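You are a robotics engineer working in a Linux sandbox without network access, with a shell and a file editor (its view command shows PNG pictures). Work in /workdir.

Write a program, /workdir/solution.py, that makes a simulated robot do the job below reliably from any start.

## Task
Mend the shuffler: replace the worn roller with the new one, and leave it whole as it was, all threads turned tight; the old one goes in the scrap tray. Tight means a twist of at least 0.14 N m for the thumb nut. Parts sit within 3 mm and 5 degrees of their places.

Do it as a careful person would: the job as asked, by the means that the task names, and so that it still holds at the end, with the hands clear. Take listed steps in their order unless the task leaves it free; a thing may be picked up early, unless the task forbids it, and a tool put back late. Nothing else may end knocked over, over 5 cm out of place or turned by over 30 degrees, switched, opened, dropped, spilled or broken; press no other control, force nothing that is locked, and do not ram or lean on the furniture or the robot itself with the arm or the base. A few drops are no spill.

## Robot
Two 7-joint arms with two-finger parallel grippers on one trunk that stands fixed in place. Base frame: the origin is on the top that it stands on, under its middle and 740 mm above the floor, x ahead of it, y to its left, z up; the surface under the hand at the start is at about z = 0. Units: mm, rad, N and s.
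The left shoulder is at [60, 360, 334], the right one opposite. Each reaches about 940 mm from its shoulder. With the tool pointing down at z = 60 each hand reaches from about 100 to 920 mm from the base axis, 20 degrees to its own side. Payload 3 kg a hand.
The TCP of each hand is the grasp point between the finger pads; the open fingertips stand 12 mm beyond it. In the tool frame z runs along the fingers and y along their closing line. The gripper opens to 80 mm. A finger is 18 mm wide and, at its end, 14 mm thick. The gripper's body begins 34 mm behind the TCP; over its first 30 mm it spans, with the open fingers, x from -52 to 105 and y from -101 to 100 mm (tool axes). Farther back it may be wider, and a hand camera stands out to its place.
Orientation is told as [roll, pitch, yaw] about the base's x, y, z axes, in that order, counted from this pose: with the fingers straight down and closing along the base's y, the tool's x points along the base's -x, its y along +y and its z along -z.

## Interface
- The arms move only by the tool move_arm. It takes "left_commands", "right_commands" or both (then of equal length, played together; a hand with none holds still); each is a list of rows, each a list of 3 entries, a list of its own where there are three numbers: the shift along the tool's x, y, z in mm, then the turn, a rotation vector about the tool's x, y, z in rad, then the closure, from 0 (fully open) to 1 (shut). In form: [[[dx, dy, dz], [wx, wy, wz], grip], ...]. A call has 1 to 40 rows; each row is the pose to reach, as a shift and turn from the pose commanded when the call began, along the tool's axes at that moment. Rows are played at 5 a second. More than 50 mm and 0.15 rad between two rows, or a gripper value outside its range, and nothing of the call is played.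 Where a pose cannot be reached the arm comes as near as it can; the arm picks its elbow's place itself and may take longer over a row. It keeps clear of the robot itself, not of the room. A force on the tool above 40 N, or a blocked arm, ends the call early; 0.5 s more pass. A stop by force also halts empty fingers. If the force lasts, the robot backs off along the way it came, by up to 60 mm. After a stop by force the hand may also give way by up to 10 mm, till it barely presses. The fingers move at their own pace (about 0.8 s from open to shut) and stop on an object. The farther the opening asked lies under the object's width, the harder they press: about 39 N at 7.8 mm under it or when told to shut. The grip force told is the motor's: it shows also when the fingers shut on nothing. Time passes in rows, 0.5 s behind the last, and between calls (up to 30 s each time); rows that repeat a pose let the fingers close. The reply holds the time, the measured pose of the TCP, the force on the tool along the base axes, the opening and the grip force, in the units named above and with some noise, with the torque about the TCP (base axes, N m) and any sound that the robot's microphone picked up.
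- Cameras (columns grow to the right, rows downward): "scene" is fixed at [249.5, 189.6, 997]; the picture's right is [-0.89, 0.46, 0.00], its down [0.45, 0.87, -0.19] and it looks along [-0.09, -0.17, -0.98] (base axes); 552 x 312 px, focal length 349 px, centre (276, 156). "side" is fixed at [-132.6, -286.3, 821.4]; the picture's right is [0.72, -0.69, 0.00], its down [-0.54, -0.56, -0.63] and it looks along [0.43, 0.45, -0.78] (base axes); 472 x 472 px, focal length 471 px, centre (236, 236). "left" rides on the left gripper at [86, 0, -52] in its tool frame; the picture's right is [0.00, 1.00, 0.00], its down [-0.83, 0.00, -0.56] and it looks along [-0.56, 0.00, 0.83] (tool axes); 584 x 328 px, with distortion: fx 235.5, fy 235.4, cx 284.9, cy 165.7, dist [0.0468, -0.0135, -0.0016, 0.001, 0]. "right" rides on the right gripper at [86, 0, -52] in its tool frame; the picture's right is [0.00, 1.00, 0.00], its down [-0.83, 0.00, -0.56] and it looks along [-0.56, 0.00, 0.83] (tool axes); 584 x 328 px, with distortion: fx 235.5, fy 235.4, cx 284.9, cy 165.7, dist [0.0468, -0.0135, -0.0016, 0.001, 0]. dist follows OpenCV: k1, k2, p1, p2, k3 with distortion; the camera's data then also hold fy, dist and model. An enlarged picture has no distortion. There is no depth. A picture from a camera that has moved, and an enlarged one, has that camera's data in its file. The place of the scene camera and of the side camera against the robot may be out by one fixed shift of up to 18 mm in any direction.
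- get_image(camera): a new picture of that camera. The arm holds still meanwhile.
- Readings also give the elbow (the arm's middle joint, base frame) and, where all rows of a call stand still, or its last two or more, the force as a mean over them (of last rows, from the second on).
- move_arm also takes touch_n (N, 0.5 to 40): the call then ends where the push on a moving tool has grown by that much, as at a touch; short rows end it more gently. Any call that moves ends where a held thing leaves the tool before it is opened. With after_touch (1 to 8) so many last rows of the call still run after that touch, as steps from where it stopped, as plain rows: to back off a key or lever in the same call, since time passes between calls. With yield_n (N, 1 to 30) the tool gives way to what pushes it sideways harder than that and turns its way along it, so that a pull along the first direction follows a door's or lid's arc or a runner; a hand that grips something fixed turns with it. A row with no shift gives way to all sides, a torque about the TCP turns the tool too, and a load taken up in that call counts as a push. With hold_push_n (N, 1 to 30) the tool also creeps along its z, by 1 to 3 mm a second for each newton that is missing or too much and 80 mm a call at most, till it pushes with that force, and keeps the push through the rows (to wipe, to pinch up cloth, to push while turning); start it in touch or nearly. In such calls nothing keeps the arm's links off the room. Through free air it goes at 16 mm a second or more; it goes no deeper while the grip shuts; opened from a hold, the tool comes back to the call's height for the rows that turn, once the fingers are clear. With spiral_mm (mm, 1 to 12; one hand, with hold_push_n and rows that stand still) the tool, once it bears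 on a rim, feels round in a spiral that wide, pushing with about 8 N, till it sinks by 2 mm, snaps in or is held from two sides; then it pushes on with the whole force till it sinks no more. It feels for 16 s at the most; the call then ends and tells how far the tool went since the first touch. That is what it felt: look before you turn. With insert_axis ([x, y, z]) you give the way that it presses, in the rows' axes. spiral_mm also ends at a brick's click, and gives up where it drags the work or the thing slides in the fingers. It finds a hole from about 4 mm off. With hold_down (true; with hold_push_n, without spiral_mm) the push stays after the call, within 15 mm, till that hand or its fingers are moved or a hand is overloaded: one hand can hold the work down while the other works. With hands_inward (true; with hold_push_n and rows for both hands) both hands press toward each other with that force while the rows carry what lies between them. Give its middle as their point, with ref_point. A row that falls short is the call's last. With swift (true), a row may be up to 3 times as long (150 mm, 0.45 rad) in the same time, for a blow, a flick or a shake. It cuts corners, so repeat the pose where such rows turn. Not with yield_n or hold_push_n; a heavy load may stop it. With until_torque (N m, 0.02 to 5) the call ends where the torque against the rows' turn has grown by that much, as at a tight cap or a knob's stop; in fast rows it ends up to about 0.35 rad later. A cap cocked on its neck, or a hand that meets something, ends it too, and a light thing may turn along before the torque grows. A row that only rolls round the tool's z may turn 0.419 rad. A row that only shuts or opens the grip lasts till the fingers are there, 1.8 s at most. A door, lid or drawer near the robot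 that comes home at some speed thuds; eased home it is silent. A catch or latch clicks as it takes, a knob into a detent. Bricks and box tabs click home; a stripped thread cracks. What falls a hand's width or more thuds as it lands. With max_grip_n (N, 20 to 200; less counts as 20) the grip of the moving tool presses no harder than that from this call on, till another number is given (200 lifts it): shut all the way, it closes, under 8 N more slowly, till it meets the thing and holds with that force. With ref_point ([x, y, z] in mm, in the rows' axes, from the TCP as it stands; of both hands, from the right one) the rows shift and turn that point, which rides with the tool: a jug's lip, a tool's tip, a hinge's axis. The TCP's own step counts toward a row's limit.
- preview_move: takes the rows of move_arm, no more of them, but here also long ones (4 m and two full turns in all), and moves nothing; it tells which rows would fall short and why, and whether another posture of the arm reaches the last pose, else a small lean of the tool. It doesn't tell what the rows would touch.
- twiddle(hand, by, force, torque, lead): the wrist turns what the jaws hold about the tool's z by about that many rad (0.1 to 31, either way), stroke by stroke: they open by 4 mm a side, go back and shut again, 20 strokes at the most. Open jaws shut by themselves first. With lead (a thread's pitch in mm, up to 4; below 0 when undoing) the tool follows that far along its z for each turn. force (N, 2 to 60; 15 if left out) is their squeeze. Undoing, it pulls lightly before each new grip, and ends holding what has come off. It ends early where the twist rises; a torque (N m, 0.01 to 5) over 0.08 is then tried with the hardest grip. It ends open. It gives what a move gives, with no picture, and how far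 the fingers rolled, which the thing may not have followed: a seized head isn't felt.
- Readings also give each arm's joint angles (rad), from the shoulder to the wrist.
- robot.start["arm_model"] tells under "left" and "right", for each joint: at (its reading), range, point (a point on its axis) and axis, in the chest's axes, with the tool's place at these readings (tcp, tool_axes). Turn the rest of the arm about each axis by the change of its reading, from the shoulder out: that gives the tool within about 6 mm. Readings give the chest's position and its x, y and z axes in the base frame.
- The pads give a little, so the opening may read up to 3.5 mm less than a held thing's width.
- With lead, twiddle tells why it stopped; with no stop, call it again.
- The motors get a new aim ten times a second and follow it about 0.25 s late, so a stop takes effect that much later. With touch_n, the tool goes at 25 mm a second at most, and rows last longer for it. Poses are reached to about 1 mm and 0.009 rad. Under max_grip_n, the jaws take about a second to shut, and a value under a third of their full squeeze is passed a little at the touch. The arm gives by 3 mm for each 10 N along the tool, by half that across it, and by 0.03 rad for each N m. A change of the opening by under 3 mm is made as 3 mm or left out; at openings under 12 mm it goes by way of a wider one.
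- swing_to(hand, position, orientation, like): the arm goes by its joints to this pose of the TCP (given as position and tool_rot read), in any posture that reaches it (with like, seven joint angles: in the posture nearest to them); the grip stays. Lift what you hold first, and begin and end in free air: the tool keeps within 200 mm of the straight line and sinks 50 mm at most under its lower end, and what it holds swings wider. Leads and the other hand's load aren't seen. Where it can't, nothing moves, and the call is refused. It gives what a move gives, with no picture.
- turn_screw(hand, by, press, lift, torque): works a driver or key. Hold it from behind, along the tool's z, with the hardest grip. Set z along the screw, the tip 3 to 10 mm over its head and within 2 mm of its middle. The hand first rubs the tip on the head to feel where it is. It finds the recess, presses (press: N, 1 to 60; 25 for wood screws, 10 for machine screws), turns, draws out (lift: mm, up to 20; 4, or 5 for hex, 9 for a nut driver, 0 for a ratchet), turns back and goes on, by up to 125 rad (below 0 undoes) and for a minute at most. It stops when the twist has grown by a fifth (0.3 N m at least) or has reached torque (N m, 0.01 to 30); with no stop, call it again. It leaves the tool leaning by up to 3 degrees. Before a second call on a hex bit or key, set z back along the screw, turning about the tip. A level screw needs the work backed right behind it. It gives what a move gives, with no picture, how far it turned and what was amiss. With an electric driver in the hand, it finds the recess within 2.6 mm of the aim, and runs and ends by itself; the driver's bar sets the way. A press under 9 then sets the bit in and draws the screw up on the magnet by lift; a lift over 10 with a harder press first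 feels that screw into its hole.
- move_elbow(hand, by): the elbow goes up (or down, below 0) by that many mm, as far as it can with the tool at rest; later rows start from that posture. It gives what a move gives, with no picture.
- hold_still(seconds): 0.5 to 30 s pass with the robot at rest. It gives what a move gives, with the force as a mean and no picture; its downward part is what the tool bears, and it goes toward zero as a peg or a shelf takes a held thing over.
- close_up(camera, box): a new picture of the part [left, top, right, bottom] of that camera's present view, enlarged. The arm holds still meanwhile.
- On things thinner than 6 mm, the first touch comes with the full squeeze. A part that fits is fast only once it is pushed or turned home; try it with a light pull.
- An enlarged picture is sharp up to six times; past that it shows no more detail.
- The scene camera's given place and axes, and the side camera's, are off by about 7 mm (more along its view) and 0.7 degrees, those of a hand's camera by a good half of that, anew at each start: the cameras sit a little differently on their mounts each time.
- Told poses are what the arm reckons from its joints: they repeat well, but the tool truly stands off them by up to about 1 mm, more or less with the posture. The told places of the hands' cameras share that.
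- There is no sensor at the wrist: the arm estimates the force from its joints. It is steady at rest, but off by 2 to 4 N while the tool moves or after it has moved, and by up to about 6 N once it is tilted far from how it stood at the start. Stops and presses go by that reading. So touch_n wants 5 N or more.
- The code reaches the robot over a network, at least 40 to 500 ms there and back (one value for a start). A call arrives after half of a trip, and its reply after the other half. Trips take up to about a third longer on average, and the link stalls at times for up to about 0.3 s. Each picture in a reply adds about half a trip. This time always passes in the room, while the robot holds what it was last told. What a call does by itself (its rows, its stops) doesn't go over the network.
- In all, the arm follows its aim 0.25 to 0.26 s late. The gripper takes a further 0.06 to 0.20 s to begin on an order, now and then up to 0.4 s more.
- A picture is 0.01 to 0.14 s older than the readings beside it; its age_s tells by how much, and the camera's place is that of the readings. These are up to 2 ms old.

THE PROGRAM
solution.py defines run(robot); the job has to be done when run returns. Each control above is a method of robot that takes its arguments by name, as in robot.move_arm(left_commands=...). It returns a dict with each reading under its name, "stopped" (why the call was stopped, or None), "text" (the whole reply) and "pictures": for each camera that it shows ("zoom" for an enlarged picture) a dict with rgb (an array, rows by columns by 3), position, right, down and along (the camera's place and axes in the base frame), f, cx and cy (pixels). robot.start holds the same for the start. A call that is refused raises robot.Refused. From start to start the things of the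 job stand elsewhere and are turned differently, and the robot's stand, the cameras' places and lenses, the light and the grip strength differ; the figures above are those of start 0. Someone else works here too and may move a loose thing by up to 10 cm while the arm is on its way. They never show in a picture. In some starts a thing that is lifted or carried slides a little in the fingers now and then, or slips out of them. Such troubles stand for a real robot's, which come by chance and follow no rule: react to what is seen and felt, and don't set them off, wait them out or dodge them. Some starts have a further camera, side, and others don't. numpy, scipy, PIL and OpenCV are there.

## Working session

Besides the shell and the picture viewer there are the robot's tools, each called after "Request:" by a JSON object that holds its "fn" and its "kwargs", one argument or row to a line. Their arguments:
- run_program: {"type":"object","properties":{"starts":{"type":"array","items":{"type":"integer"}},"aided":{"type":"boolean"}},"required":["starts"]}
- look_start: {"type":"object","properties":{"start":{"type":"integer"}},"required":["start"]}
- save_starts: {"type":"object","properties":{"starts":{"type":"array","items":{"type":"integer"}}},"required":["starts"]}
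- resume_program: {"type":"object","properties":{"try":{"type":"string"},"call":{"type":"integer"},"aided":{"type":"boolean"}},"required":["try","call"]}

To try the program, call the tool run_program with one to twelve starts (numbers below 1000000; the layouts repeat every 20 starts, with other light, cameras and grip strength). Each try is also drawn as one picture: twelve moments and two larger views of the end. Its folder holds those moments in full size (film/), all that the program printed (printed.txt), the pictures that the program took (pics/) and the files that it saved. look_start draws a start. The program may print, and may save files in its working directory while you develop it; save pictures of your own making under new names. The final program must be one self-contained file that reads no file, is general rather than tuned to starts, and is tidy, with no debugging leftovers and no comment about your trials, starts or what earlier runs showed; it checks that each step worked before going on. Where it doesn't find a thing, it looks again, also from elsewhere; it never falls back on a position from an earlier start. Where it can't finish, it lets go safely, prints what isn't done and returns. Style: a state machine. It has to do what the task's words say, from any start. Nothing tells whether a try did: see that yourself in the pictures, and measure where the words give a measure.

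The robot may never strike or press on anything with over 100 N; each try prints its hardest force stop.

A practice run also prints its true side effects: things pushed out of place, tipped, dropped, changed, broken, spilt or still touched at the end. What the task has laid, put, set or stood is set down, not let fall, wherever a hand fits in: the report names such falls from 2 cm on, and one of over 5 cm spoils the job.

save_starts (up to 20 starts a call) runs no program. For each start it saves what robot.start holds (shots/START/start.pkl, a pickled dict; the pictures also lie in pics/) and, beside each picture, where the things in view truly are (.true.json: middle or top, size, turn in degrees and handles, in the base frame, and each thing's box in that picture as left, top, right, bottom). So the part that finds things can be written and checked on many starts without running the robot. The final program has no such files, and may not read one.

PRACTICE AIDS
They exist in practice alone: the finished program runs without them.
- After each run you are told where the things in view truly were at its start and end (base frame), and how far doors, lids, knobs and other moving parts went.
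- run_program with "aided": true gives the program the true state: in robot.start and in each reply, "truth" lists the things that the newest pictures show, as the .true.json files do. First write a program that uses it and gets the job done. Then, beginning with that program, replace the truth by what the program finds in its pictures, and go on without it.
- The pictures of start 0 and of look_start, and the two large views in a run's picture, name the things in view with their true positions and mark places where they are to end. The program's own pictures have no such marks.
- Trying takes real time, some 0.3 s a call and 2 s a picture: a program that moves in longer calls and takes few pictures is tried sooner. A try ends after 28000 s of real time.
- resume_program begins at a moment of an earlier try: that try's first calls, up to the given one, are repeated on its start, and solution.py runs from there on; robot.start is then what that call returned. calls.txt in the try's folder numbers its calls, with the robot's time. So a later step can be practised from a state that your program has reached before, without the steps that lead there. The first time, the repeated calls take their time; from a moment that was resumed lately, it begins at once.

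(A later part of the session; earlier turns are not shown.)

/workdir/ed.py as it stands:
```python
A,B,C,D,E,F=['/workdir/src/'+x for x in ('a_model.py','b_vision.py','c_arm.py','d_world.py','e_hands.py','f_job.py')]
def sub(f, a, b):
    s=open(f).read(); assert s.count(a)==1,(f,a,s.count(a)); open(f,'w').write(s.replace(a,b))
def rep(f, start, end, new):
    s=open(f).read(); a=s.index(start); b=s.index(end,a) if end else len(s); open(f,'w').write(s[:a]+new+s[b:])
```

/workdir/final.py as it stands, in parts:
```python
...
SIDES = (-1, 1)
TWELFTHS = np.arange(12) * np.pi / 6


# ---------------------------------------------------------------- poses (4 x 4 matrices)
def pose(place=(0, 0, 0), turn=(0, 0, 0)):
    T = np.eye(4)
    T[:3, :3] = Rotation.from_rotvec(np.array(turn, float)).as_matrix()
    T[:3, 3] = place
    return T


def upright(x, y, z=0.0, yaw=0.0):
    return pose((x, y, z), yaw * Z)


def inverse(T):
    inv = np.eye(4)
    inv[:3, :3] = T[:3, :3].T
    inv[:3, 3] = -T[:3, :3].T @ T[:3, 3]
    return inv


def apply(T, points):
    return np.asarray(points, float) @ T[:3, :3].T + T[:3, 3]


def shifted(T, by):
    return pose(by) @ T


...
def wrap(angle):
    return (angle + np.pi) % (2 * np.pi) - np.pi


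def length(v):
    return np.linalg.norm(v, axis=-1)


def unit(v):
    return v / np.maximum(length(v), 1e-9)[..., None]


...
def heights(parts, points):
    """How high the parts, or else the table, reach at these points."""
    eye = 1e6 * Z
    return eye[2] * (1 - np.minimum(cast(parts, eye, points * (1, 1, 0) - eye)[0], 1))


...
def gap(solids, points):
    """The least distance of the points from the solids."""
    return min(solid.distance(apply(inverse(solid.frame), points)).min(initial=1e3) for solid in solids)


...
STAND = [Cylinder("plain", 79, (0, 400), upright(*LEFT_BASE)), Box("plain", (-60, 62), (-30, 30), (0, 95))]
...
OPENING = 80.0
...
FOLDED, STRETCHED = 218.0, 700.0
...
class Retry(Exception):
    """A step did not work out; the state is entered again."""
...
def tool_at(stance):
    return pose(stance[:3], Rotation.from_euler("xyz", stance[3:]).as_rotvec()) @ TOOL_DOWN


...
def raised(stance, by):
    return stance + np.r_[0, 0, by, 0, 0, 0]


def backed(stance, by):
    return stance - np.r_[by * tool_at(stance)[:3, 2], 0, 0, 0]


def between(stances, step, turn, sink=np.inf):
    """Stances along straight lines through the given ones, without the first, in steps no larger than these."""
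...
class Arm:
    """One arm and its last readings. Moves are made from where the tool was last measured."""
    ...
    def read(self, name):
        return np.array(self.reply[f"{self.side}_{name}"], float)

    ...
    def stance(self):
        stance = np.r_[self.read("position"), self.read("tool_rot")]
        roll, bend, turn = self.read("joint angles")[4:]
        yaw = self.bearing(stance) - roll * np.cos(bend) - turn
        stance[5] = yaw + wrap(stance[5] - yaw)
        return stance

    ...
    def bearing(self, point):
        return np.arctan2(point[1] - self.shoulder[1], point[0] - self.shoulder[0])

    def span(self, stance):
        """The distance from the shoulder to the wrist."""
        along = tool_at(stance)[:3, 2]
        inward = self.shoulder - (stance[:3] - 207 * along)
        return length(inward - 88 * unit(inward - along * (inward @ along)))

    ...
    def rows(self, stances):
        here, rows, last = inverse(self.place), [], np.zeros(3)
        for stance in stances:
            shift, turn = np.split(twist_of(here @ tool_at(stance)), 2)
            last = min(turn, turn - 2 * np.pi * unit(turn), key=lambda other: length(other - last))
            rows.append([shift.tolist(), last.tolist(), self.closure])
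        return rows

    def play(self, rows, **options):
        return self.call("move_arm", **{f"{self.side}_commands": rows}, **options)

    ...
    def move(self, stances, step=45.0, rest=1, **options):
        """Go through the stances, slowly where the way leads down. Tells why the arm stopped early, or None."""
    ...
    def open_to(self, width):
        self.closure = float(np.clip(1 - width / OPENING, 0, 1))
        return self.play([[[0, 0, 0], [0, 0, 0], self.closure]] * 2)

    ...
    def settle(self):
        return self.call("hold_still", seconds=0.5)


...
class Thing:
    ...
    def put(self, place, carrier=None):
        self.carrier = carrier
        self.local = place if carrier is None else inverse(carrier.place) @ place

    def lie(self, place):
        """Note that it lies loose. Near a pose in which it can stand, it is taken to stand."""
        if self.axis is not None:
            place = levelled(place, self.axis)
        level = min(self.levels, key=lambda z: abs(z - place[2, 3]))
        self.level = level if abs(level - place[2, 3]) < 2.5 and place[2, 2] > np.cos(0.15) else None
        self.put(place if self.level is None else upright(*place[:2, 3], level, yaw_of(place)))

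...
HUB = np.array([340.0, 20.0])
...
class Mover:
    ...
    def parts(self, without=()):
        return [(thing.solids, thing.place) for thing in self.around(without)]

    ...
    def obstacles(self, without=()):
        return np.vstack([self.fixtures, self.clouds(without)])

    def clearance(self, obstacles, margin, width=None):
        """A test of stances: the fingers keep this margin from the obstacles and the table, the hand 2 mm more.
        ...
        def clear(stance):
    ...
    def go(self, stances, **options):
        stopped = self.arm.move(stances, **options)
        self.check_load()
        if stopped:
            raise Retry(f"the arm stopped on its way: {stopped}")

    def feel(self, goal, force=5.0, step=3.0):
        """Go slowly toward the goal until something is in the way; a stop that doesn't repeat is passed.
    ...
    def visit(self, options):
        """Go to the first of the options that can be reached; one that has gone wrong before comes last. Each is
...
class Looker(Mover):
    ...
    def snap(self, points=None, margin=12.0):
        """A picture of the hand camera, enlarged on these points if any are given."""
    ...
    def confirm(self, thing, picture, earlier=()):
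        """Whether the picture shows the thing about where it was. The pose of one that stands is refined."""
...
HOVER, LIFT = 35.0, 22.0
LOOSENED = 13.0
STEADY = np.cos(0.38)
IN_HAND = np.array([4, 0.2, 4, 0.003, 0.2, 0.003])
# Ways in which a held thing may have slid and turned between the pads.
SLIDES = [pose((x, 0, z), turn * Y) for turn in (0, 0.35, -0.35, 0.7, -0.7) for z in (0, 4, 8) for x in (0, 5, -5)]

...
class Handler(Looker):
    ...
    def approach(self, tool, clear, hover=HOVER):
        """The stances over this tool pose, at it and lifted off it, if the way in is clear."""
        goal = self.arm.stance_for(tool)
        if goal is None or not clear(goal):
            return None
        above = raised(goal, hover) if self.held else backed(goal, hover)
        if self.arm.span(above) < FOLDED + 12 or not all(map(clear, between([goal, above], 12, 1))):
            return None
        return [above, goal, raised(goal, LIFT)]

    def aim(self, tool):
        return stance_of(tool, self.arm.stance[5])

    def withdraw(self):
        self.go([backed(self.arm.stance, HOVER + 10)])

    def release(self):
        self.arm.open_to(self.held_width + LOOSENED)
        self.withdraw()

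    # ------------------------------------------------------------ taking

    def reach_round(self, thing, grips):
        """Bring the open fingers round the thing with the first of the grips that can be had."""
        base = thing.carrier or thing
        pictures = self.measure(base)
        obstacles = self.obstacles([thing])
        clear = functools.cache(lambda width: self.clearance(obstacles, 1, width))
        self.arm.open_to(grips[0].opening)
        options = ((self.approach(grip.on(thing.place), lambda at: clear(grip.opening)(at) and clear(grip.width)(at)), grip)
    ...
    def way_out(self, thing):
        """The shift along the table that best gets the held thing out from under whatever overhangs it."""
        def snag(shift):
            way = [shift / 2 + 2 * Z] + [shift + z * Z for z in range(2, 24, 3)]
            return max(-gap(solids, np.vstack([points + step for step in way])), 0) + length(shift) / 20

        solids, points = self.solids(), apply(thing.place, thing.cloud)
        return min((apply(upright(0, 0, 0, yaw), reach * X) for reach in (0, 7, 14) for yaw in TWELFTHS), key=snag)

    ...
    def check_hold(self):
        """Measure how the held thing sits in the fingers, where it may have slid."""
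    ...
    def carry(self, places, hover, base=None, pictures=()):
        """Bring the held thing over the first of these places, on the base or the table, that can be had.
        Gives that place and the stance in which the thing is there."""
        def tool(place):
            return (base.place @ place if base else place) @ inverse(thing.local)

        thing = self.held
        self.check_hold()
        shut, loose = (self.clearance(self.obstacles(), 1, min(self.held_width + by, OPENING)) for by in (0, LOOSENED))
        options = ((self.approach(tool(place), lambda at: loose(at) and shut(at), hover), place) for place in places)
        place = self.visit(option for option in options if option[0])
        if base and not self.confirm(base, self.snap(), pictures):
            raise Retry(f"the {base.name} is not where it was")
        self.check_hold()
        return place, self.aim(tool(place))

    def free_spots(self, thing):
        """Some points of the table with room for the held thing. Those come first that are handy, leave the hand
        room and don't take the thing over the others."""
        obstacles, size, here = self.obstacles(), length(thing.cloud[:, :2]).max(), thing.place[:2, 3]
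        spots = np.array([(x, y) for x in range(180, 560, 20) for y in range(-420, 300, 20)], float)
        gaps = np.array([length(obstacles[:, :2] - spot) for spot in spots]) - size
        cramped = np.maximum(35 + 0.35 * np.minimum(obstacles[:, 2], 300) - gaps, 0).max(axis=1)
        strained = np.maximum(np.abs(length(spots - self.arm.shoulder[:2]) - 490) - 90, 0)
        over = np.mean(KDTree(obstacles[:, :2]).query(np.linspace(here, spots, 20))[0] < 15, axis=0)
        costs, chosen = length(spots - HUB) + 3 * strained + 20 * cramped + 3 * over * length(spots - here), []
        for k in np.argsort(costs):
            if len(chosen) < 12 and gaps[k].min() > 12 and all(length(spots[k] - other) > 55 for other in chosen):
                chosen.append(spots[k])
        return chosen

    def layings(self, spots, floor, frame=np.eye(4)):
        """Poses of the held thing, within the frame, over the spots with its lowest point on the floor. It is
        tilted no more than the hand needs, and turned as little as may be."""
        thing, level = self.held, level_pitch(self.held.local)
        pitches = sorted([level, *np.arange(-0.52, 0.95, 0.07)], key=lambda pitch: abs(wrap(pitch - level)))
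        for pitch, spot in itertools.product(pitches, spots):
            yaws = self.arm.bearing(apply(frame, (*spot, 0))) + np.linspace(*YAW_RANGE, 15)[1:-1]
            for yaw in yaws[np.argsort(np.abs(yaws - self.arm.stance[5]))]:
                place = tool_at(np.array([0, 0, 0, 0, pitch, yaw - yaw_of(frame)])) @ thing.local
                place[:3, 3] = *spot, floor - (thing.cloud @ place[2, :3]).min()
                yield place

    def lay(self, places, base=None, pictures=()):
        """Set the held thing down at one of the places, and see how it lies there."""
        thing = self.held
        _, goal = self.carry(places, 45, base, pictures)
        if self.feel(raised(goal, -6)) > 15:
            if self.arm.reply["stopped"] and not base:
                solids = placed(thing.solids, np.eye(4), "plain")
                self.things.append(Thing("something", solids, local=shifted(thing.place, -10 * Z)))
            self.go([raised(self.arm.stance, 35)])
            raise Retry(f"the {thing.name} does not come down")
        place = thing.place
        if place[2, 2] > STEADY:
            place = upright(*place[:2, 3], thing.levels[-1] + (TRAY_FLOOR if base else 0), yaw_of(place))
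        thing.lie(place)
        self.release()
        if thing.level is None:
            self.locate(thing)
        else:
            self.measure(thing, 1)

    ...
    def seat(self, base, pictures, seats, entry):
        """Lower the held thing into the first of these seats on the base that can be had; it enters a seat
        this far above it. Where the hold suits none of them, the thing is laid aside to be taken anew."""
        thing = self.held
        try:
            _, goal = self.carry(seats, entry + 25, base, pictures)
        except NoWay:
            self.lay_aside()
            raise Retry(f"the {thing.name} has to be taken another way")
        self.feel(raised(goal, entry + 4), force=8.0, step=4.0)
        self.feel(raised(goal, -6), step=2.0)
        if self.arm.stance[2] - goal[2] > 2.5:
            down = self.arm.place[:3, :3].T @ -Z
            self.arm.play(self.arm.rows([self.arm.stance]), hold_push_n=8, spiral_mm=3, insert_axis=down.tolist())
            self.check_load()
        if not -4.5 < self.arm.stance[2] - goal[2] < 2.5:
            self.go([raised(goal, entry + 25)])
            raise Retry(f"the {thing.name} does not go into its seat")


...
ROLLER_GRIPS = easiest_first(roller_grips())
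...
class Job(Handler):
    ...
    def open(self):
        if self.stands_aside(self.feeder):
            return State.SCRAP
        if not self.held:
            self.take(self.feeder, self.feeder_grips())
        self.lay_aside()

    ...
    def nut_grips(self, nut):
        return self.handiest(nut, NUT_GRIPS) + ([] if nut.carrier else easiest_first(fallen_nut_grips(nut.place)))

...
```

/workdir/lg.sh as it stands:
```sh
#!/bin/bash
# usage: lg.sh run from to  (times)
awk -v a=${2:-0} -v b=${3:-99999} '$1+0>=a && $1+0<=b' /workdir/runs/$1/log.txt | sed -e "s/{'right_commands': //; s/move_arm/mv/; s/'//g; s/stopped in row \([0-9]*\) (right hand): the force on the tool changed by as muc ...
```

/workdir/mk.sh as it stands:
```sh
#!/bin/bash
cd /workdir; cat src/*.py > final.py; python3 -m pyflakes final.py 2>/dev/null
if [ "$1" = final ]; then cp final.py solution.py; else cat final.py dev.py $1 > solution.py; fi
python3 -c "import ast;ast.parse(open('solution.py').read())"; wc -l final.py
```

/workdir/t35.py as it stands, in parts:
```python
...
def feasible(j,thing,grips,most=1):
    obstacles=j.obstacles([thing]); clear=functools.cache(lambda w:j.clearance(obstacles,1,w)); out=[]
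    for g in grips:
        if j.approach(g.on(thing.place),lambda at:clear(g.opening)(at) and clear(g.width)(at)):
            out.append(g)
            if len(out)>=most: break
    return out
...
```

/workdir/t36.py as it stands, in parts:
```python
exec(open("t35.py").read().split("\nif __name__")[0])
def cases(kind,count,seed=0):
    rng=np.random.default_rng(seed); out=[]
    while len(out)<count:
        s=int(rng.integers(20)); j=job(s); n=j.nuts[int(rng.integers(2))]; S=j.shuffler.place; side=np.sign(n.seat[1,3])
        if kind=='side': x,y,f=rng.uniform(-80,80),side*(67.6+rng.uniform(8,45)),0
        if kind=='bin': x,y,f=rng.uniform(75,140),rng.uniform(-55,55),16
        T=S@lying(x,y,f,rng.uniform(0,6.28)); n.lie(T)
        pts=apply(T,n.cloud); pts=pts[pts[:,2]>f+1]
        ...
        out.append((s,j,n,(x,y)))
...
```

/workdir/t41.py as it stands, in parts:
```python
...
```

```bash
cd /workdir && python3 - <<'E'
from ed import *
sub(E,'''        """The stances over this tool pose, at it and lifted off it, if the way in is clear."""''','''        """The stances over this tool pose, at it and lifted off it, if the ways in and out are clear."""''')
sub(E,'''        above = raised(goal, hover) if self.held else backed(goal, hover)
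        if self.arm.span(above) < FOLDED + 12 or not all(map(clear, between([goal, above], 12, 1))):
''','''        above = raised(goal, hover) if self.held else backed(goal, hover)
        ways = between([goal, above, goal, backed(goal, HOVER)], 12, 1)
        if self.arm.span(above) < FOLDED + 12 or not all(map(clear, ways)):
''')
sub(E,"        self.go([backed(self.arm.stance, HOVER + 10)])\n","        self.go([backed(self.arm.stance, HOVER)])\n")
sub(E,'''        def tool(place):
            return (base.place @ place if base else place) @ inverse(thing.local)

        thing = self.held
        self.check_hold()
        shut, loose = (self.clearance(self.obstacles(), 1, min(self.held_width + by, OPENING)) for by in (0, LOOSENED))
        options = ((self.approach(tool(place), lambda at: loose(at) and shut(at), hover), place) for place in places)
        place = self.visit(option for option in options if option[0])
        if base and not self.confirm(base, self.snap(), pictures):
            raise Retry(f"the {base.name} is not where it was")
        self.check_hold()
        return place, self.aim(tool(place))
''','''        def tool(place):
            return (base.place @ place if base else place) @ inverse(thing.local)

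        thing = self.held
        self.check_hold()
        shut, loose = (self.clearance(self.obstacles(), 1, min(self.held_width + by, OPENING)) for by in (0, LOOSENED))
        options = ((self.approach(tool(place), lambda at: loose(at) and shut(at), hover), place) for place in places)
        place = self.visit(option for option in options if option[0])
        if base and not self.confirm(base, self.snap(), pictures):
            raise Retry(f"the {base.name} is not where it was")
        self.check_hold()
        goal = self.aim(tool(place))
        if not self.clearance(self.obstacles(), -2, self.held_width)(goal):
            raise Retry(f"the {thing.name} has turned in the fingers")
        return goal
''')
sub(E,"        Gives that place and the stance in which the thing is there.","        Gives the stance in which the thing is there.")
sub(E,"_, goal = self.carry(places, 45","goal = self.carry(places, 45")
sub(E,"_, goal = self.carry(seats","goal = self.carry(seats")
E
./mk.sh; for r in 400014 400002 400009 400006; do echo == $r; ./lg.sh 027_start$r 0 99999 220 | grep -E "located" | tail -1 | cut -c1-150;  ./lg.sh 027_start$r 0 99999 220 | grep -E "shuffler confirm" | tail -1; done; cat x2.py | head -30
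```

```text
1815 final.py
== 400014
 1646.8 located thumb nut [337. 88. 26.8 -91.9 -0. 23.5] None centre [332.2 98.9 26.4] tilt 91 
 2120.6 fit560 shuffler confirm pics 2 share 0.89 [ 364.1 177.3 -0.6 -0.3 -0.1 -109.1] d [ 0.51 -0.22 -0.57 -0.26 -0.1 0.04] 0.2s
== 400002
 1114.1 located worn roller [ 359.8 -30.2 25.2 -179.6 0. -100.9] None centre [359.8 -30.3 25.2] tilt 179 
 1490.9 fit360 shuffler confirm pics 1 share 0.85 [ 405.9 96.7 -0.8 0. 0. -113.3] d [-0.47 -0.99 -0.79 0.02 0.03 0.15] 0.0s
== 400009
 1146.7 located new roller [ 389.8 55. 65.2 -179. 0. -106.8] None centre [389.8 55. 65.2] tilt 179 
 1535.7 fit323 shuffler confirm pics 2 share 0.96 [ 410.6 44.7 -0.3 -0. 0. -120.9] d [ 0.03 -0.05 -0.31 -0. 0. -0.02] 0.1s
== 400006
 342.7 located thumb nut [285.8 77.7 25.1 78.8 -0. -19.4] None centre [281.9 66.7 27.4] tilt 78 
 669.7 fit124 shuffler confirm pics 1 share 0.95 [235.3 149.7 0.2 0. 0. -92.3] d [-0.16 0.73 0.23 0.04 0. 0.11] 0.1s
def run(robot):
    arm = Arm.__new__(Arm); arm.robot, arm.side, arm.reply = robot, 'right', robot.start
    arm.shoulder = np.array([60., -360, 334]); arm.closure = 1 - 38 / 80
    def show(tag):
        o = robot.close_up(camera='right', box=[200, 60, 380, 260])
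        z = [round(arm.stance[2] - t['centre'][2], 1) for t in o.get('truth', []) if 'nut' in t['name'] and length(np.array(t['centre']) - arm.stance[:3]) < 40]
        print(tag, arm.reply['t'], arm.stance.round(1)[:3], arm.width, z, (arm.reply['stopped'] or '')[:70])
    g = arm.stance; g[2] = 14.5
    arm.move([g], step=6.0, rest=0, touch_n=7.0)
    arm.open_to(0); show('shut')
    arm.move([raised(arm.stance, 22)], step=4.0, rest=0, touch_n=9.0); show('lift')
    arm.move([raised(arm.stance, 22)], step=15.0); arm.settle(); show('lift')
    a = arm.stance
    arm.move([np.r_[391, -17, 110, 0, 0, 3.0]]); show('carry')
    arm.move([a]); show('carry')
    arm.move([np.r_[391, -17, 110, 0, 0, 3.0]]); show('carry')
    arm.move([a]); show('carry')
```

```bash
cd /workdir && python3 - <<'E'
from ed import *
sub(E,"        ways = between([goal, above, goal, backed(goal, HOVER)], 12, 1)\n","        ways = [above, *between([above, goal, backed(goal, HOVER)], 12, 1)]\n")
E
cat > x3.py <<'E'
CASES={400014:('nut',(329.7,104.5,38),-109.1,(0,-1),100),400002:('worn',(359.8,-30.3,37),-113.3,(0,-1),90),400009:('new',(389.8,55,76),-120.9,(0,1),35),400006:('nut',(279.9,60.9,39),-92.3,(0,-1),130)}
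def run(robot):
    arm = Arm.__new__(Arm); arm.robot, arm.side, arm.reply = robot, 'right', robot.start
    arm.shoulder = np.array([60., -360, 334]); arm.closure = 0.5
    name,top,yaw,d,far=CASES[_START]; yaw=np.radians(yaw); d=apply(upright(0,0,0,yaw),(*d,0))
    def show(tag):
        o = robot.close_up(camera='right', box=[100, 0, 480, 328])
        print(tag, round(arm.reply['t']), arm.stance.round(2), arm.width, arm.read('ft_force'), [(t['centre'],t['yaw'],t['tilt']) for t in o.get('truth', []) if name in t['name'] and length(np.array(t['centre']) - arm.stance[:3]) < 120], (arm.reply['stopped'] or '')[:70])
    ty=yaw+TY; ty=arm.bearing(top)+0.78+wrap(ty-arm.bearing(top)-0.78)
    g=np.r_[top[:2],top[2]+12,0,0,ty]
    arm.move([np.r_[g[:2],400,0,0,ty],raised(g,100)]); arm.open_to(OPEN); arm.move([raised(g,20)]); show('over')
    arm.move([raised(g,-8)],step=2.0,rest=0,touch_n=5); show('touch')
    for k in range(int(far/35+.99)):
        arm.play(arm.rows(between([arm.stance,arm.stance+np.r_[35*d,0,0,0]],3,1)),hold_push_n=PUSH); show('drag')
    arm.move([raised(arm.stance,60)]); arm.settle(); show('up')
TY,OPEN,PUSH=np.pi,9,5
E
./mk.sh x3.py; for r in 400014 400002 400009 400006; do tail -1 runs/027_start$r/calls.txt; done
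```

```text
1815 final.py
1228 2142.4 s move_arm
817 1521.3 s move_arm
853 1551.3 s move_arm
319 701.1 s move_arm
```

Request:
{"fn": "resume_program", "kwargs": {
  "try": "027_start400006",
  "call": 319,
  "aided": true
}}

```text
start 400006: the program ran to its end; ended at 726 s after 17 calls; force stops 1, the hardest at 40 N; side effects: none; picture: runs/028_start400006/film.png
truly, at the start (base frame, mm): card shuffler middle [236.0, 104.0, 46.0], turned -94.0 degrees; card feeder middle [239.0, 150.0, 90.0], turned -94.0 degrees; feed roller middle [241.0, 175.0, 69.0], turned -94.0 degrees; new roller middle [253.0, 306.0, 19.0], turned -73.0 degrees; thumb nut middle [181.0, 155.0, 91.0], turned -94.0 degrees; thumb nut middle [297.0, 146.0, 91.0], turned -94.0 degrees; worn roller middle [237.0, 125.0, 69.0], turned -94.0 degrees; scrap tray top [205.0, -200.0, 4.0], turned -90.0 degrees; leaflet middle [479.0, 87.0, 133.0], turned -94.0 degrees; roller rest middle [253.0, 306.0, 11.0], turned -73.0 degrees
truly, at the end (base frame, mm): card shuffler middle [233.0, 102.0, 46.0], turned -92.0 degrees; card feeder middle [235.0, 148.0, 90.0], turned -92.0 degrees; feed roller middle [236.0, 174.0, 69.0], turned -92.0 degrees; new roller middle [253.0, 306.0, 19.0], turned -73.0 degrees; thumb nut middle [282.0, 66.0, 26.0], turned -33.0 degrees; thumb nut middle [293.0, 147.0, 91.0], turned -92.0 degrees; worn roller middle [234.0, 124.0, 69.0], turned -92.0 degrees; scrap tray top [205.0, -200.0, 4.0], turned -90.0 degrees; roller rest middle [253.0, 306.0, 11.0], turned -73.0 degrees; scrap tray middle [205.0, -200.0, 13.0], turned -90.0 degrees; leaflet middle [479.0, 87.0, 133.0], turned -94.0 degrees
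over 709 [280.3   61.1   82.4    0.     0.01   1.53] 10.1 [-0.4  1.6  0.6] [([282.0, 66.0, 26.0], -33.0, 74), ([293.0, 147.0, 91.0], -92.0, 0)] stopped in row 7 (right hand): the force on the tool passed its limit 
touch 711 [280.3   61.1   82.4    0.     0.01   1.53] 10.1 [-1.   1.2  0.5] [([282.0, 66.0, 26.0], -33.0, 74), ([293.0, 147.0, 91.0], -92.0, 0)] stopped in row 2 (right hand): the force on the tool changed by as muc
drag 714 [245.2   63.    72.2    0.     0.01   1.53] 10.1 [1.4 1.4 0.2] [([282.0, 66.0, 26.0], -33.0, 74), ([293.0, 147.0, 91.0], -92.0, 0)] 
drag 717 [210.9   64.    52.7    0.     0.01   1.53] 10.1 [1.4 0.5 0.2] [([282.0, 66.0, 26.0], -33.0, 74)] 
drag 720 [175.6   65.4   39.5    0.     0.01   1.53] 10.1 [0.8 0.5 0.4] [([282.0, 66.0, 26.0], -33.0, 74)] 
drag 724 [140.7   66.9   25.8   -0.     0.01   1.53] 10.1 [ 0.9  2.  -0.9] [] 
up 726 [140.4   66.4   86.3    0.     0.01   1.53] 10.1 [0.5 1.5 0.1] []
```

Request:
{"fn": "resume_program", "kwargs": {
  "try": "027_start400002",
  "call": 817,
  "aided": true
}}

```text
start 400002: the program ran to its end; ended at 1547 s after 15 calls; force stops 0; side effects: none; picture: runs/029_start400002/film.png
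truly, at the start (base frame, mm): card shuffler middle [389.0, 54.0, 46.0], turned -114.0 degrees; card feeder middle [408.0, 96.0, 90.0], turned -114.0 degrees; feed roller middle [418.0, 119.0, 69.0], turned -114.0 degrees; new roller middle [391.0, 243.0, 19.0], turned -103.0 degrees; thumb nut middle [355.0, 121.0, 91.0], turned -114.0 degrees; thumb nut middle [461.0, 73.0, 91.0], turned -114.0 degrees; worn roller middle [398.0, 73.0, 69.0], turned -114.0 degrees; scrap tray top [305.0, -200.0, 4.0], turned -90.0 degrees; roller rest middle [391.0, 244.0, 11.0], turned -103.0 degrees; leaflet middle [660.0, -31.0, 133.0], turned -90.0 degrees; scrap tray middle [305.0, -200.0, 13.0], turned -90.0 degrees
truly, at the end (base frame, mm): card shuffler middle [387.0, 53.0, 46.0], turned -114.0 degrees; card feeder middle [459.0, -181.0, 15.0], turned -111.0 degrees; feed roller middle [416.0, 119.0, 69.0], turned -114.0 degrees; new roller middle [391.0, 243.0, 19.0], turned -103.0 degrees; thumb nut middle [258.0, 99.0, 12.0], turned -3.0 degrees; thumb nut middle [219.0, 21.0, 12.0], turned -113.0 degrees; worn roller middle [319.0, -4.0, 27.0], turned -94.0 degrees; scrap tray top [305.0, -200.0, 4.0], turned -90.0 degrees; scrap tray middle [305.0, -200.0, 13.0], turned -90.0 degrees; roller rest middle [391.0, 244.0, 11.0], turned -103.0 degrees; leaflet middle [660.0, -31.0, 133.0], turned -90.0 degrees
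over 1530 [360.   -29.9   69.     0.     0.     1.16] 9.9 [1.7 0.2 0. ] [([359.0, -31.0, 27.0], 79.0, 101)] 
touch 1533 [359.4  -30.5   49.8   -0.    -0.     1.16] 9.9 [1.  0.7 1.9] [([359.0, -31.0, 27.0], 79.0, 101)] stopped in row 12 (right hand): the force on the tool changed by as mu
drag 1537 [327.7  -16.9   49.7   -0.    -0.     1.16] 10.2 [ 2.8 -0.7  3.6] [([339.0, -21.0, 27.0], 77.0, 101)] 
drag 1540 [296.1   -3.8   49.7   -0.    -0.     1.16] 10.4 [ 4.1 -0.5  3.2] [([319.0, -13.0, 27.0], 73.0, 101)] 
drag 1544 [262.7   10.4   48.1   -0.    -0.     1.16] 9.9 [2.  2.3 0.1] [([319.0, -4.0, 27.0], -94.0, 81)] 
up 1546 [262.9   10.1  107.9   -0.    -0.     1.16] 9.9 [0.5 0.4 0.5] [([319.0, -4.0, 27.0], -94.0, 81)]
```

Request:
{"fn": "resume_program", "kwargs": {
  "try": "027_start400009",
  "call": 853,
  "aided": true
}}

```text
start 400009: the program ran to its end; ended at 1570 s after 11 calls; force stops 0; side effects: none; picture: runs/030_start400009/film.png
truly, at the start (base frame, mm): card shuffler middle [388.0, 4.0, 46.0], turned -121.0 degrees; card feeder middle [412.0, 44.0, 90.0], turned -121.0 degrees; feed roller middle [425.0, 65.0, 69.0], turned -121.0 degrees; new roller middle [312.0, 256.0, 19.0], turned -83.0 degrees; thumb nut middle [363.0, 75.0, 91.0], turned -121.0 degrees; thumb nut middle [462.0, 14.0, 91.0], turned -121.0 degrees; worn roller middle [399.0, 23.0, 69.0], turned -121.0 degrees; scrap tray top [305.0, -250.0, 4.0], turned -90.0 degrees; leaflet middle [638.0, 34.0, 133.0], turned -96.0 degrees; roller rest middle [312.0, 257.0, 11.0], turned -83.0 degrees; scrap tray middle [305.0, -250.0, 13.0], turned -90.0 degrees
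truly, at the end (base frame, mm): card shuffler middle [386.0, 4.0, 46.0], turned -120.0 degrees; card feeder middle [440.0, -401.0, 15.0], turned -119.0 degrees; feed roller middle [423.0, 66.0, 69.0], turned -121.0 degrees; new roller middle [413.0, 41.0, 66.0], turned -107.0 degrees; thumb nut middle [260.0, 60.0, 12.0], turned 177.0 degrees; thumb nut middle [300.0, 140.0, 12.0], turned 87.0 degrees; worn roller middle [304.0, -233.0, 15.0], turned -63.0 degrees; scrap tray top [305.0, -250.0, 4.0], turned -90.0 degrees; leaflet middle [638.0, 34.0, 133.0], turned -96.0 degrees; roller rest middle [312.0, 256.0, 11.0], turned -83.0 degrees; scrap tray middle [305.0, -250.0, 13.0], turned -90.0 degrees
over 1560 [389.3   55.   107.7   -0.    -0.     1.04] 10.1 [-0.3  0.4  1.3] [([389.0, 54.0, 66.0], -107.0, 11)] 
touch 1564 [389.3   55.8   88.8   -0.    -0.     1.03] 10.1 [ 0.1 -0.1  2.1] [([389.0, 54.0, 66.0], -107.0, 11)] stopped in row 12 (right hand): the force on the tool changed by as mu
drag 1567 [419.8   37.4   88.8    0.    -0.     1.03] 10.1 [-3.   1.5  3.8] [([413.0, 41.0, 66.0], -107.0, 11)] 
up 1570 [420.1   37.4  147.1    0.    -0.     1.03] 10.1 [ 0.4  0.  -0.6] [([413.0, 41.0, 66.0], -107.0, 11)]
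```

```bash
cd /workdir && mkdir -p old/src_027 && cp src/* old/src_027/ && python3 - <<'E'
from ed import *
rep(E,"    def free_spots(self, thing):","    def layings(",'''    def free_spots(self, thing):
        """Some points of the table with room for the held thing. Those come first that suit it best and don't
        take it over the others."""
        tree, here = KDTree(self.obstacles()[:, :2]), thing.place[:2, 3]
        spots = np.array([(x, y) for x in range(180, 560, 20) for y in range(-420, 300, 20)], float)
        spots = spots[tree.query(spots)[0] > length(thing.cloud[:, :2]).max() + 12]
        over = np.mean(tree.query(np.linspace(here, spots, 20))[0] < 15, axis=0)
        chosen = []
        for spot in spots[np.argsort(self.drawbacks(thing, spots) + 3 * over * length(spots - here))]:
            if all(length(spot - other) > 55 for other in chosen):
                chosen.append(spot)
        return chosen[:12]

''')
sub(E,'''    # ------------------------------------------------------------ taking
''','''    def drawbacks(self, thing, spots):
        """How ill each of these points of the table suits the thing: far out, or cramped for the hand."""
        obstacles, size = self.obstacles([thing]), length(thing.cloud[:, :2]).max()
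        gaps = np.array([length(obstacles[:, :2] - spot) for spot in spots]) - size
        cramped = np.maximum(35 + 0.35 * np.minimum(obstacles[:, 2], 300) - gaps, 0).max(axis=1)
        strained = np.maximum(np.abs(length(spots - self.arm.shoulder[:2]) - 490) - 90, 0)
        return length(spots - HUB) + 3 * strained + 20 * cramped

    # ------------------------------------------------------------ getting a fallen part out of a corner

    def drags(self, thing):
        """Ways to set the fingertips on the thing and draw it a stroke toward more room, best first."""
        points, solids = apply(thing.place, thing.cloud), self.solids([thing]) + STAND
        crest = points[points[:, 2] > points[:, 2].max() - 1.5].mean(axis=0)
        clear = self.clearance(self.obstacles([thing]), 1, TIPS_APART)
        shifts = np.array([reach * heading for reach in (30, 60, 100, 150, 200) for heading in HEADINGS])
        for shift in shifts[np.argsort(self.drawbacks(thing, (crest + shifts)[:, :2]) + 2 * length(shifts))]:
            if gap(solids, np.vstack([points + step for step in np.linspace(3 * Z, shift + 3 * Z, 20)[1:]])) < -2:
                continue
            for (pitch, lean), yaw in itertools.product(TILTS, np.arctan2(shift[1], shift[0]) + ROUNDABOUT):
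                stances = self.approach(tool_at(np.r_[crest, lean, pitch, yaw]) @ pose(-12 * Z), clear)
                end = stances and stances[1] + np.r_[STROKE * unit(shift), 0, 0, 0]
                if stances and all(map(clear, between([stances[1], end], 10, 1))):
                    yield [*stances[:2], end], (stances[1], end - stances[1])

    def drag(self, thing):
        self.arm.open_to(TIPS_APART)
        goal, stroke = self.visit(self.drags(thing))
        self.feel(raised(goal, -5), step=2.0)
        if abs(self.arm.stance[2] - goal[2]) < 4:
            self.arm.move([self.arm.stance + stroke], step=3.0, rest=0, hold_push_n=5)
            thing.put(shifted(thing.place, stroke[:3] / 2))
        self.go([raised(self.arm.stance, HOVER)])
        self.lost = thing

    # ------------------------------------------------------------ taking
''')
sub(E,"LOOSENED = 13.0\n","""LOOSENED = 13.0
TIPS_APART, STROKE = 10.0, 30.0
TILTS = sorted(itertools.product((0, 0.12, -0.12, 0.25, -0.25, 0.45), (0, 0.12, -0.12, 0.25, -0.25)), key=length)
ROUNDABOUT = sorted(TWELFTHS, key=lambda turn: abs(np.cos(turn)))
""")
sub(E,"(apply(upright(0, 0, 0, yaw), reach * X) for reach in (0, 7, 14) for yaw in TWELFTHS)","(reach * heading for reach in (0, 7, 14) for heading in HEADINGS)")
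sub(A,"TWELFTHS = np.arange(12) * np.pi / 6\n","TWELFTHS = np.arange(12) * np.pi / 6\nHEADINGS = np.c_[np.cos(TWELFTHS), np.sin(TWELFTHS), 0 * TWELFTHS]\n")
E
./mk.sh
cat > t42.py <<'E'
exec(open("t41.py").read().split("\nif __name__")[0])
what,kind,count=sys.argv[1],sys.argv[2],int(sys.argv[3])
C=(cases if what=='nut' else rcases)(kind,count); res=collections.Counter(); t0=time.time()
for s,j,n,xy in C:
    G=lambda: j.nut_grips(n) if what=='nut' else ROLLER_GRIPS
    tr=[]
    for k in range(10):
        if feasible(j,n,G()): res[k]+=1; break
        t1=time.time(); o=next(j.drags(n),None)
        if o is None: res['nopush']+=1; tr.append('none %.0fs'%(time.time()-t1)); break
        sh=o[1][1][:3]*.7; T=shifted(n.place,sh); c=apply(T,n.cloud); fl=heights(j.parts([n]),c.mean(0)[None])[0]; n.lie(shifted(T,(fl-c[:,2].min())*Z))
        tr.append('%d,%d(%.1f,%.1f)'%(*apply(inverse(j.shuffler.place),c.mean(0))[:2],*o[1][0][3:5]))
    else: res['stuck']+=1; tr.append('STUCK')
    if tr: print(s,np.round(xy),*tr,flush=True)
print(what,kind,res,round(time.time()-t0))
E
(python3 t42.py nut side 60 > v/1.txt; python3 t42.py roller bin 16 > v/3.txt) & (python3 t42.py nut bin 16 > v/2.txt; python3 t42.py roller side 30 > v/4.txt); wait; cat v/[1-4].txt
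```

```text
1852 final.py
5 [-19. 112.] none 15s
7 [ 24. 101.] none 13s
13 [-29.  98.] -11,115(0.2,0.2) 8,122(0.2,0.1) 22,138(-0.1,-0.1)
8 [ 73. -94.] none 3s
16 [-0. 95.] none 9s
15 [10. 86.] -2,105(-0.0,0.4)
9 [ 20. 111.] 41,124(0.2,0.1) 62,125(0.2,0.1) 80,136(0.2,0.1)
12 [-60. 108.] none 16s
13 [-31.  86.] none 7s
12 [-40.  81.] none 8s
19 [ -4. 109.] none 13s
5 [-29. 102.] none 12s
16 [ 16. 100.] 32,105(0.2,0.2) 51,115(0.1,0.2) 70,124(0.2,0.1) 89,134(0.2,-0.0)
8 [-13. -96.] none 11s
0 [-12. 112.] -29,119(0.2,-0.3)
nut side Counter({0: 45, 'nopush': 10, 3: 2, 1: 2, 4: 1}) 257
12 [136.  35.] none 3s
1 [110. -22.] 102,-36(0.1,-0.0) 101,-15(0.1,-0.0) 101,5(0.1,-0.0) 100,26(0.1,-0.0) 111,8(0.0,-0.0) 93,18(-0.1,-0.0) 111,8(0.0,-0.0) 93,18(-0.1,-0.0) 111,8(0.0,-0.0) 93,18(-0.1,-0.0) STUCK
7 [117.  21.] 123,3(0.0,-0.0)
13 [96. 10.] 95,-7(0.1,-0.0) 102,-27(0.0,-0.0) 109,-47(0.0,-0.0)
0 [129.  32.] 131,10(-0.1,0.1)
11 [ 88. -45.] 106,-42(0.0,0.1)
17 [119. -33.] 114,-57(0.0,-0.0)
16 [107.   3.] 112,-16(0.0,-0.0) 111,-37(0.0,-0.0)
1 [123.  23.] 102,29(-0.1,-0.0) 102,8(0.0,-0.0) 113,26(0.1,-0.0) 95,15(0.1,-0.0) 113,26(0.0,-0.0) 95,15(0.1,-0.0) 113,26(0.0,-0.0) 95,15(0.1,-0.0) 113,26(0.0,-0.0) 95,15(0.1,-0.0) STUCK
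3 [122.  47.] none 4s
4 [90. 33.] 96,9(-0.1,-0.0) 104,-9(0.1,0.0) 112,-28(0.0,-0.0) 120,-47(0.0,-0.0)
nut bin Counter({0: 5, 1: 4, 'nopush': 2, 'stuck': 2, 3: 1, 2: 1, 4: 1}) 303
14 [94. -9.] 101,-28(0.0,-0.0) 117,-42(0.0,-0.0)
0 [119.  16.] 116,-4(0.0,-0.0) 114,-25(0.0,-0.0)
7 [117.  21.] 109,1(0.0,-0.0) 112,-19(0.0,-0.0)
13 [84. 24.] 90,4(0.0,-0.0) 97,-15(0.0,-0.0) 104,-35(0.0,-0.0) 111,-55(0.0,-0.0)
14 [ 97. -12.] 103,-31(0.0,-0.0)
11 [90. 14.] 110,12(0.0,-0.0) 109,-8(-0.0,0.0)
17 [127. -30.] 123,-50(0.0,-0.0)
12 [107.  -8.] 103,-28(-0.0,-0.0)
1 [123.  23.] 101,22(0.0,-0.0) 91,4(0.0,-0.0) 101,22(0.0,-0.0) 91,4(0.0,-0.0) 101,22(0.0,-0.0) 91,4(0.0,-0.0) 101,22(0.0,-0.0) 91,4(0.0,-0.0) 101,22(0.0,-0.0) 91,4(0.0,-0.0) STUCK
10 [123.  13.] 126,-7(0.0,-0.0) 131,-28(0.0,0.1) 135,-49(0.0,0.1)
12 [97. -8.] 93,-28(-0.0,-0.0) 88,-48(0.0,-0.0) 95,-68(0.0,-0.0)
roller bin Counter({0: 5, 2: 4, 1: 3, 3: 2, 4: 1, 'stuck': 1}) 129
3 [130.  98.] 113,111(0.0,-0.1) 97,124(0.0,-0.0)
8 [ -51. -100.] -55,-121(-0.1,-0.0)
17 [ 86. -95.] 73,-111(0.0,-0.0)
13 [-6. 98.] 7,113(0.2,0.1) 21,129(0.1,0.1) 41,136(-0.1,-0.0)
16 [34. 95.] 53,104(0.0,0.2) 71,114(0.0,0.1) 90,123(0.0,0.1) 109,133(0.0,0.0)
1 [  89. -102.] none 7s
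4 [ -27. -105.] -47,-102(0.2,0.4)
9 [ 64. 111.] 82,121(0.0,0.1) 100,132(0.0,0.1)
12 [-51. 108.] none 10s
19 [ -37. -100.] -19,-111(-0.3,-0.0)
19 [ 29. 109.] 47,119(0.0,0.1) 65,129(0.0,0.1) 84,138(0.0,0.1) 102,148(0.0,0.1) 123,148(0.0,0.1)
4 [66. 94.] 68,114(0.1,-0.1) 70,135(0.1,-0.0)
roller side Counter({0: 18, 1: 4, 2: 3, 'nopush': 2, 3: 1, 4: 1, 5: 1}) 73
```

```bash
cd /workdir; cat mk.sh; wc -l src/*.py; cat ed.py
```

```text
#!/bin/bash
cd /workdir; cat src/*.py > final.py; python3 -m pyflakes final.py 2>/dev/null
if [ "$1" = final ]; then cp final.py solution.py; else cat final.py dev.py $1 > solution.py; fi
python3 -c "import ast;ast.parse(open('solution.py').read())"; wc -l final.py
  283 src/a_model.py
  291 src/b_vision.py
  145 src/c_arm.py
  447 src/d_world.py
  257 src/e_hands.py
  429 src/f_job.py
 1852 total
A,B,C,D,E,F=['/workdir/src/'+x for x in ('a_model.py','b_vision.py','c_arm.py','d_world.py','e_hands.py','f_job.py')]
def sub(f, a, b):
    s=open(f).read(); assert s.count(a)==1,(f,a,s.count(a)); open(f,'w').write(s.replace(a,b))
def rep(f, start, end, new):
    s=open(f).read(); a=s.index(start); b=s.index(end,a) if end else len(s); open(f,'w').write(s[:a]+new+s[b:])
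```

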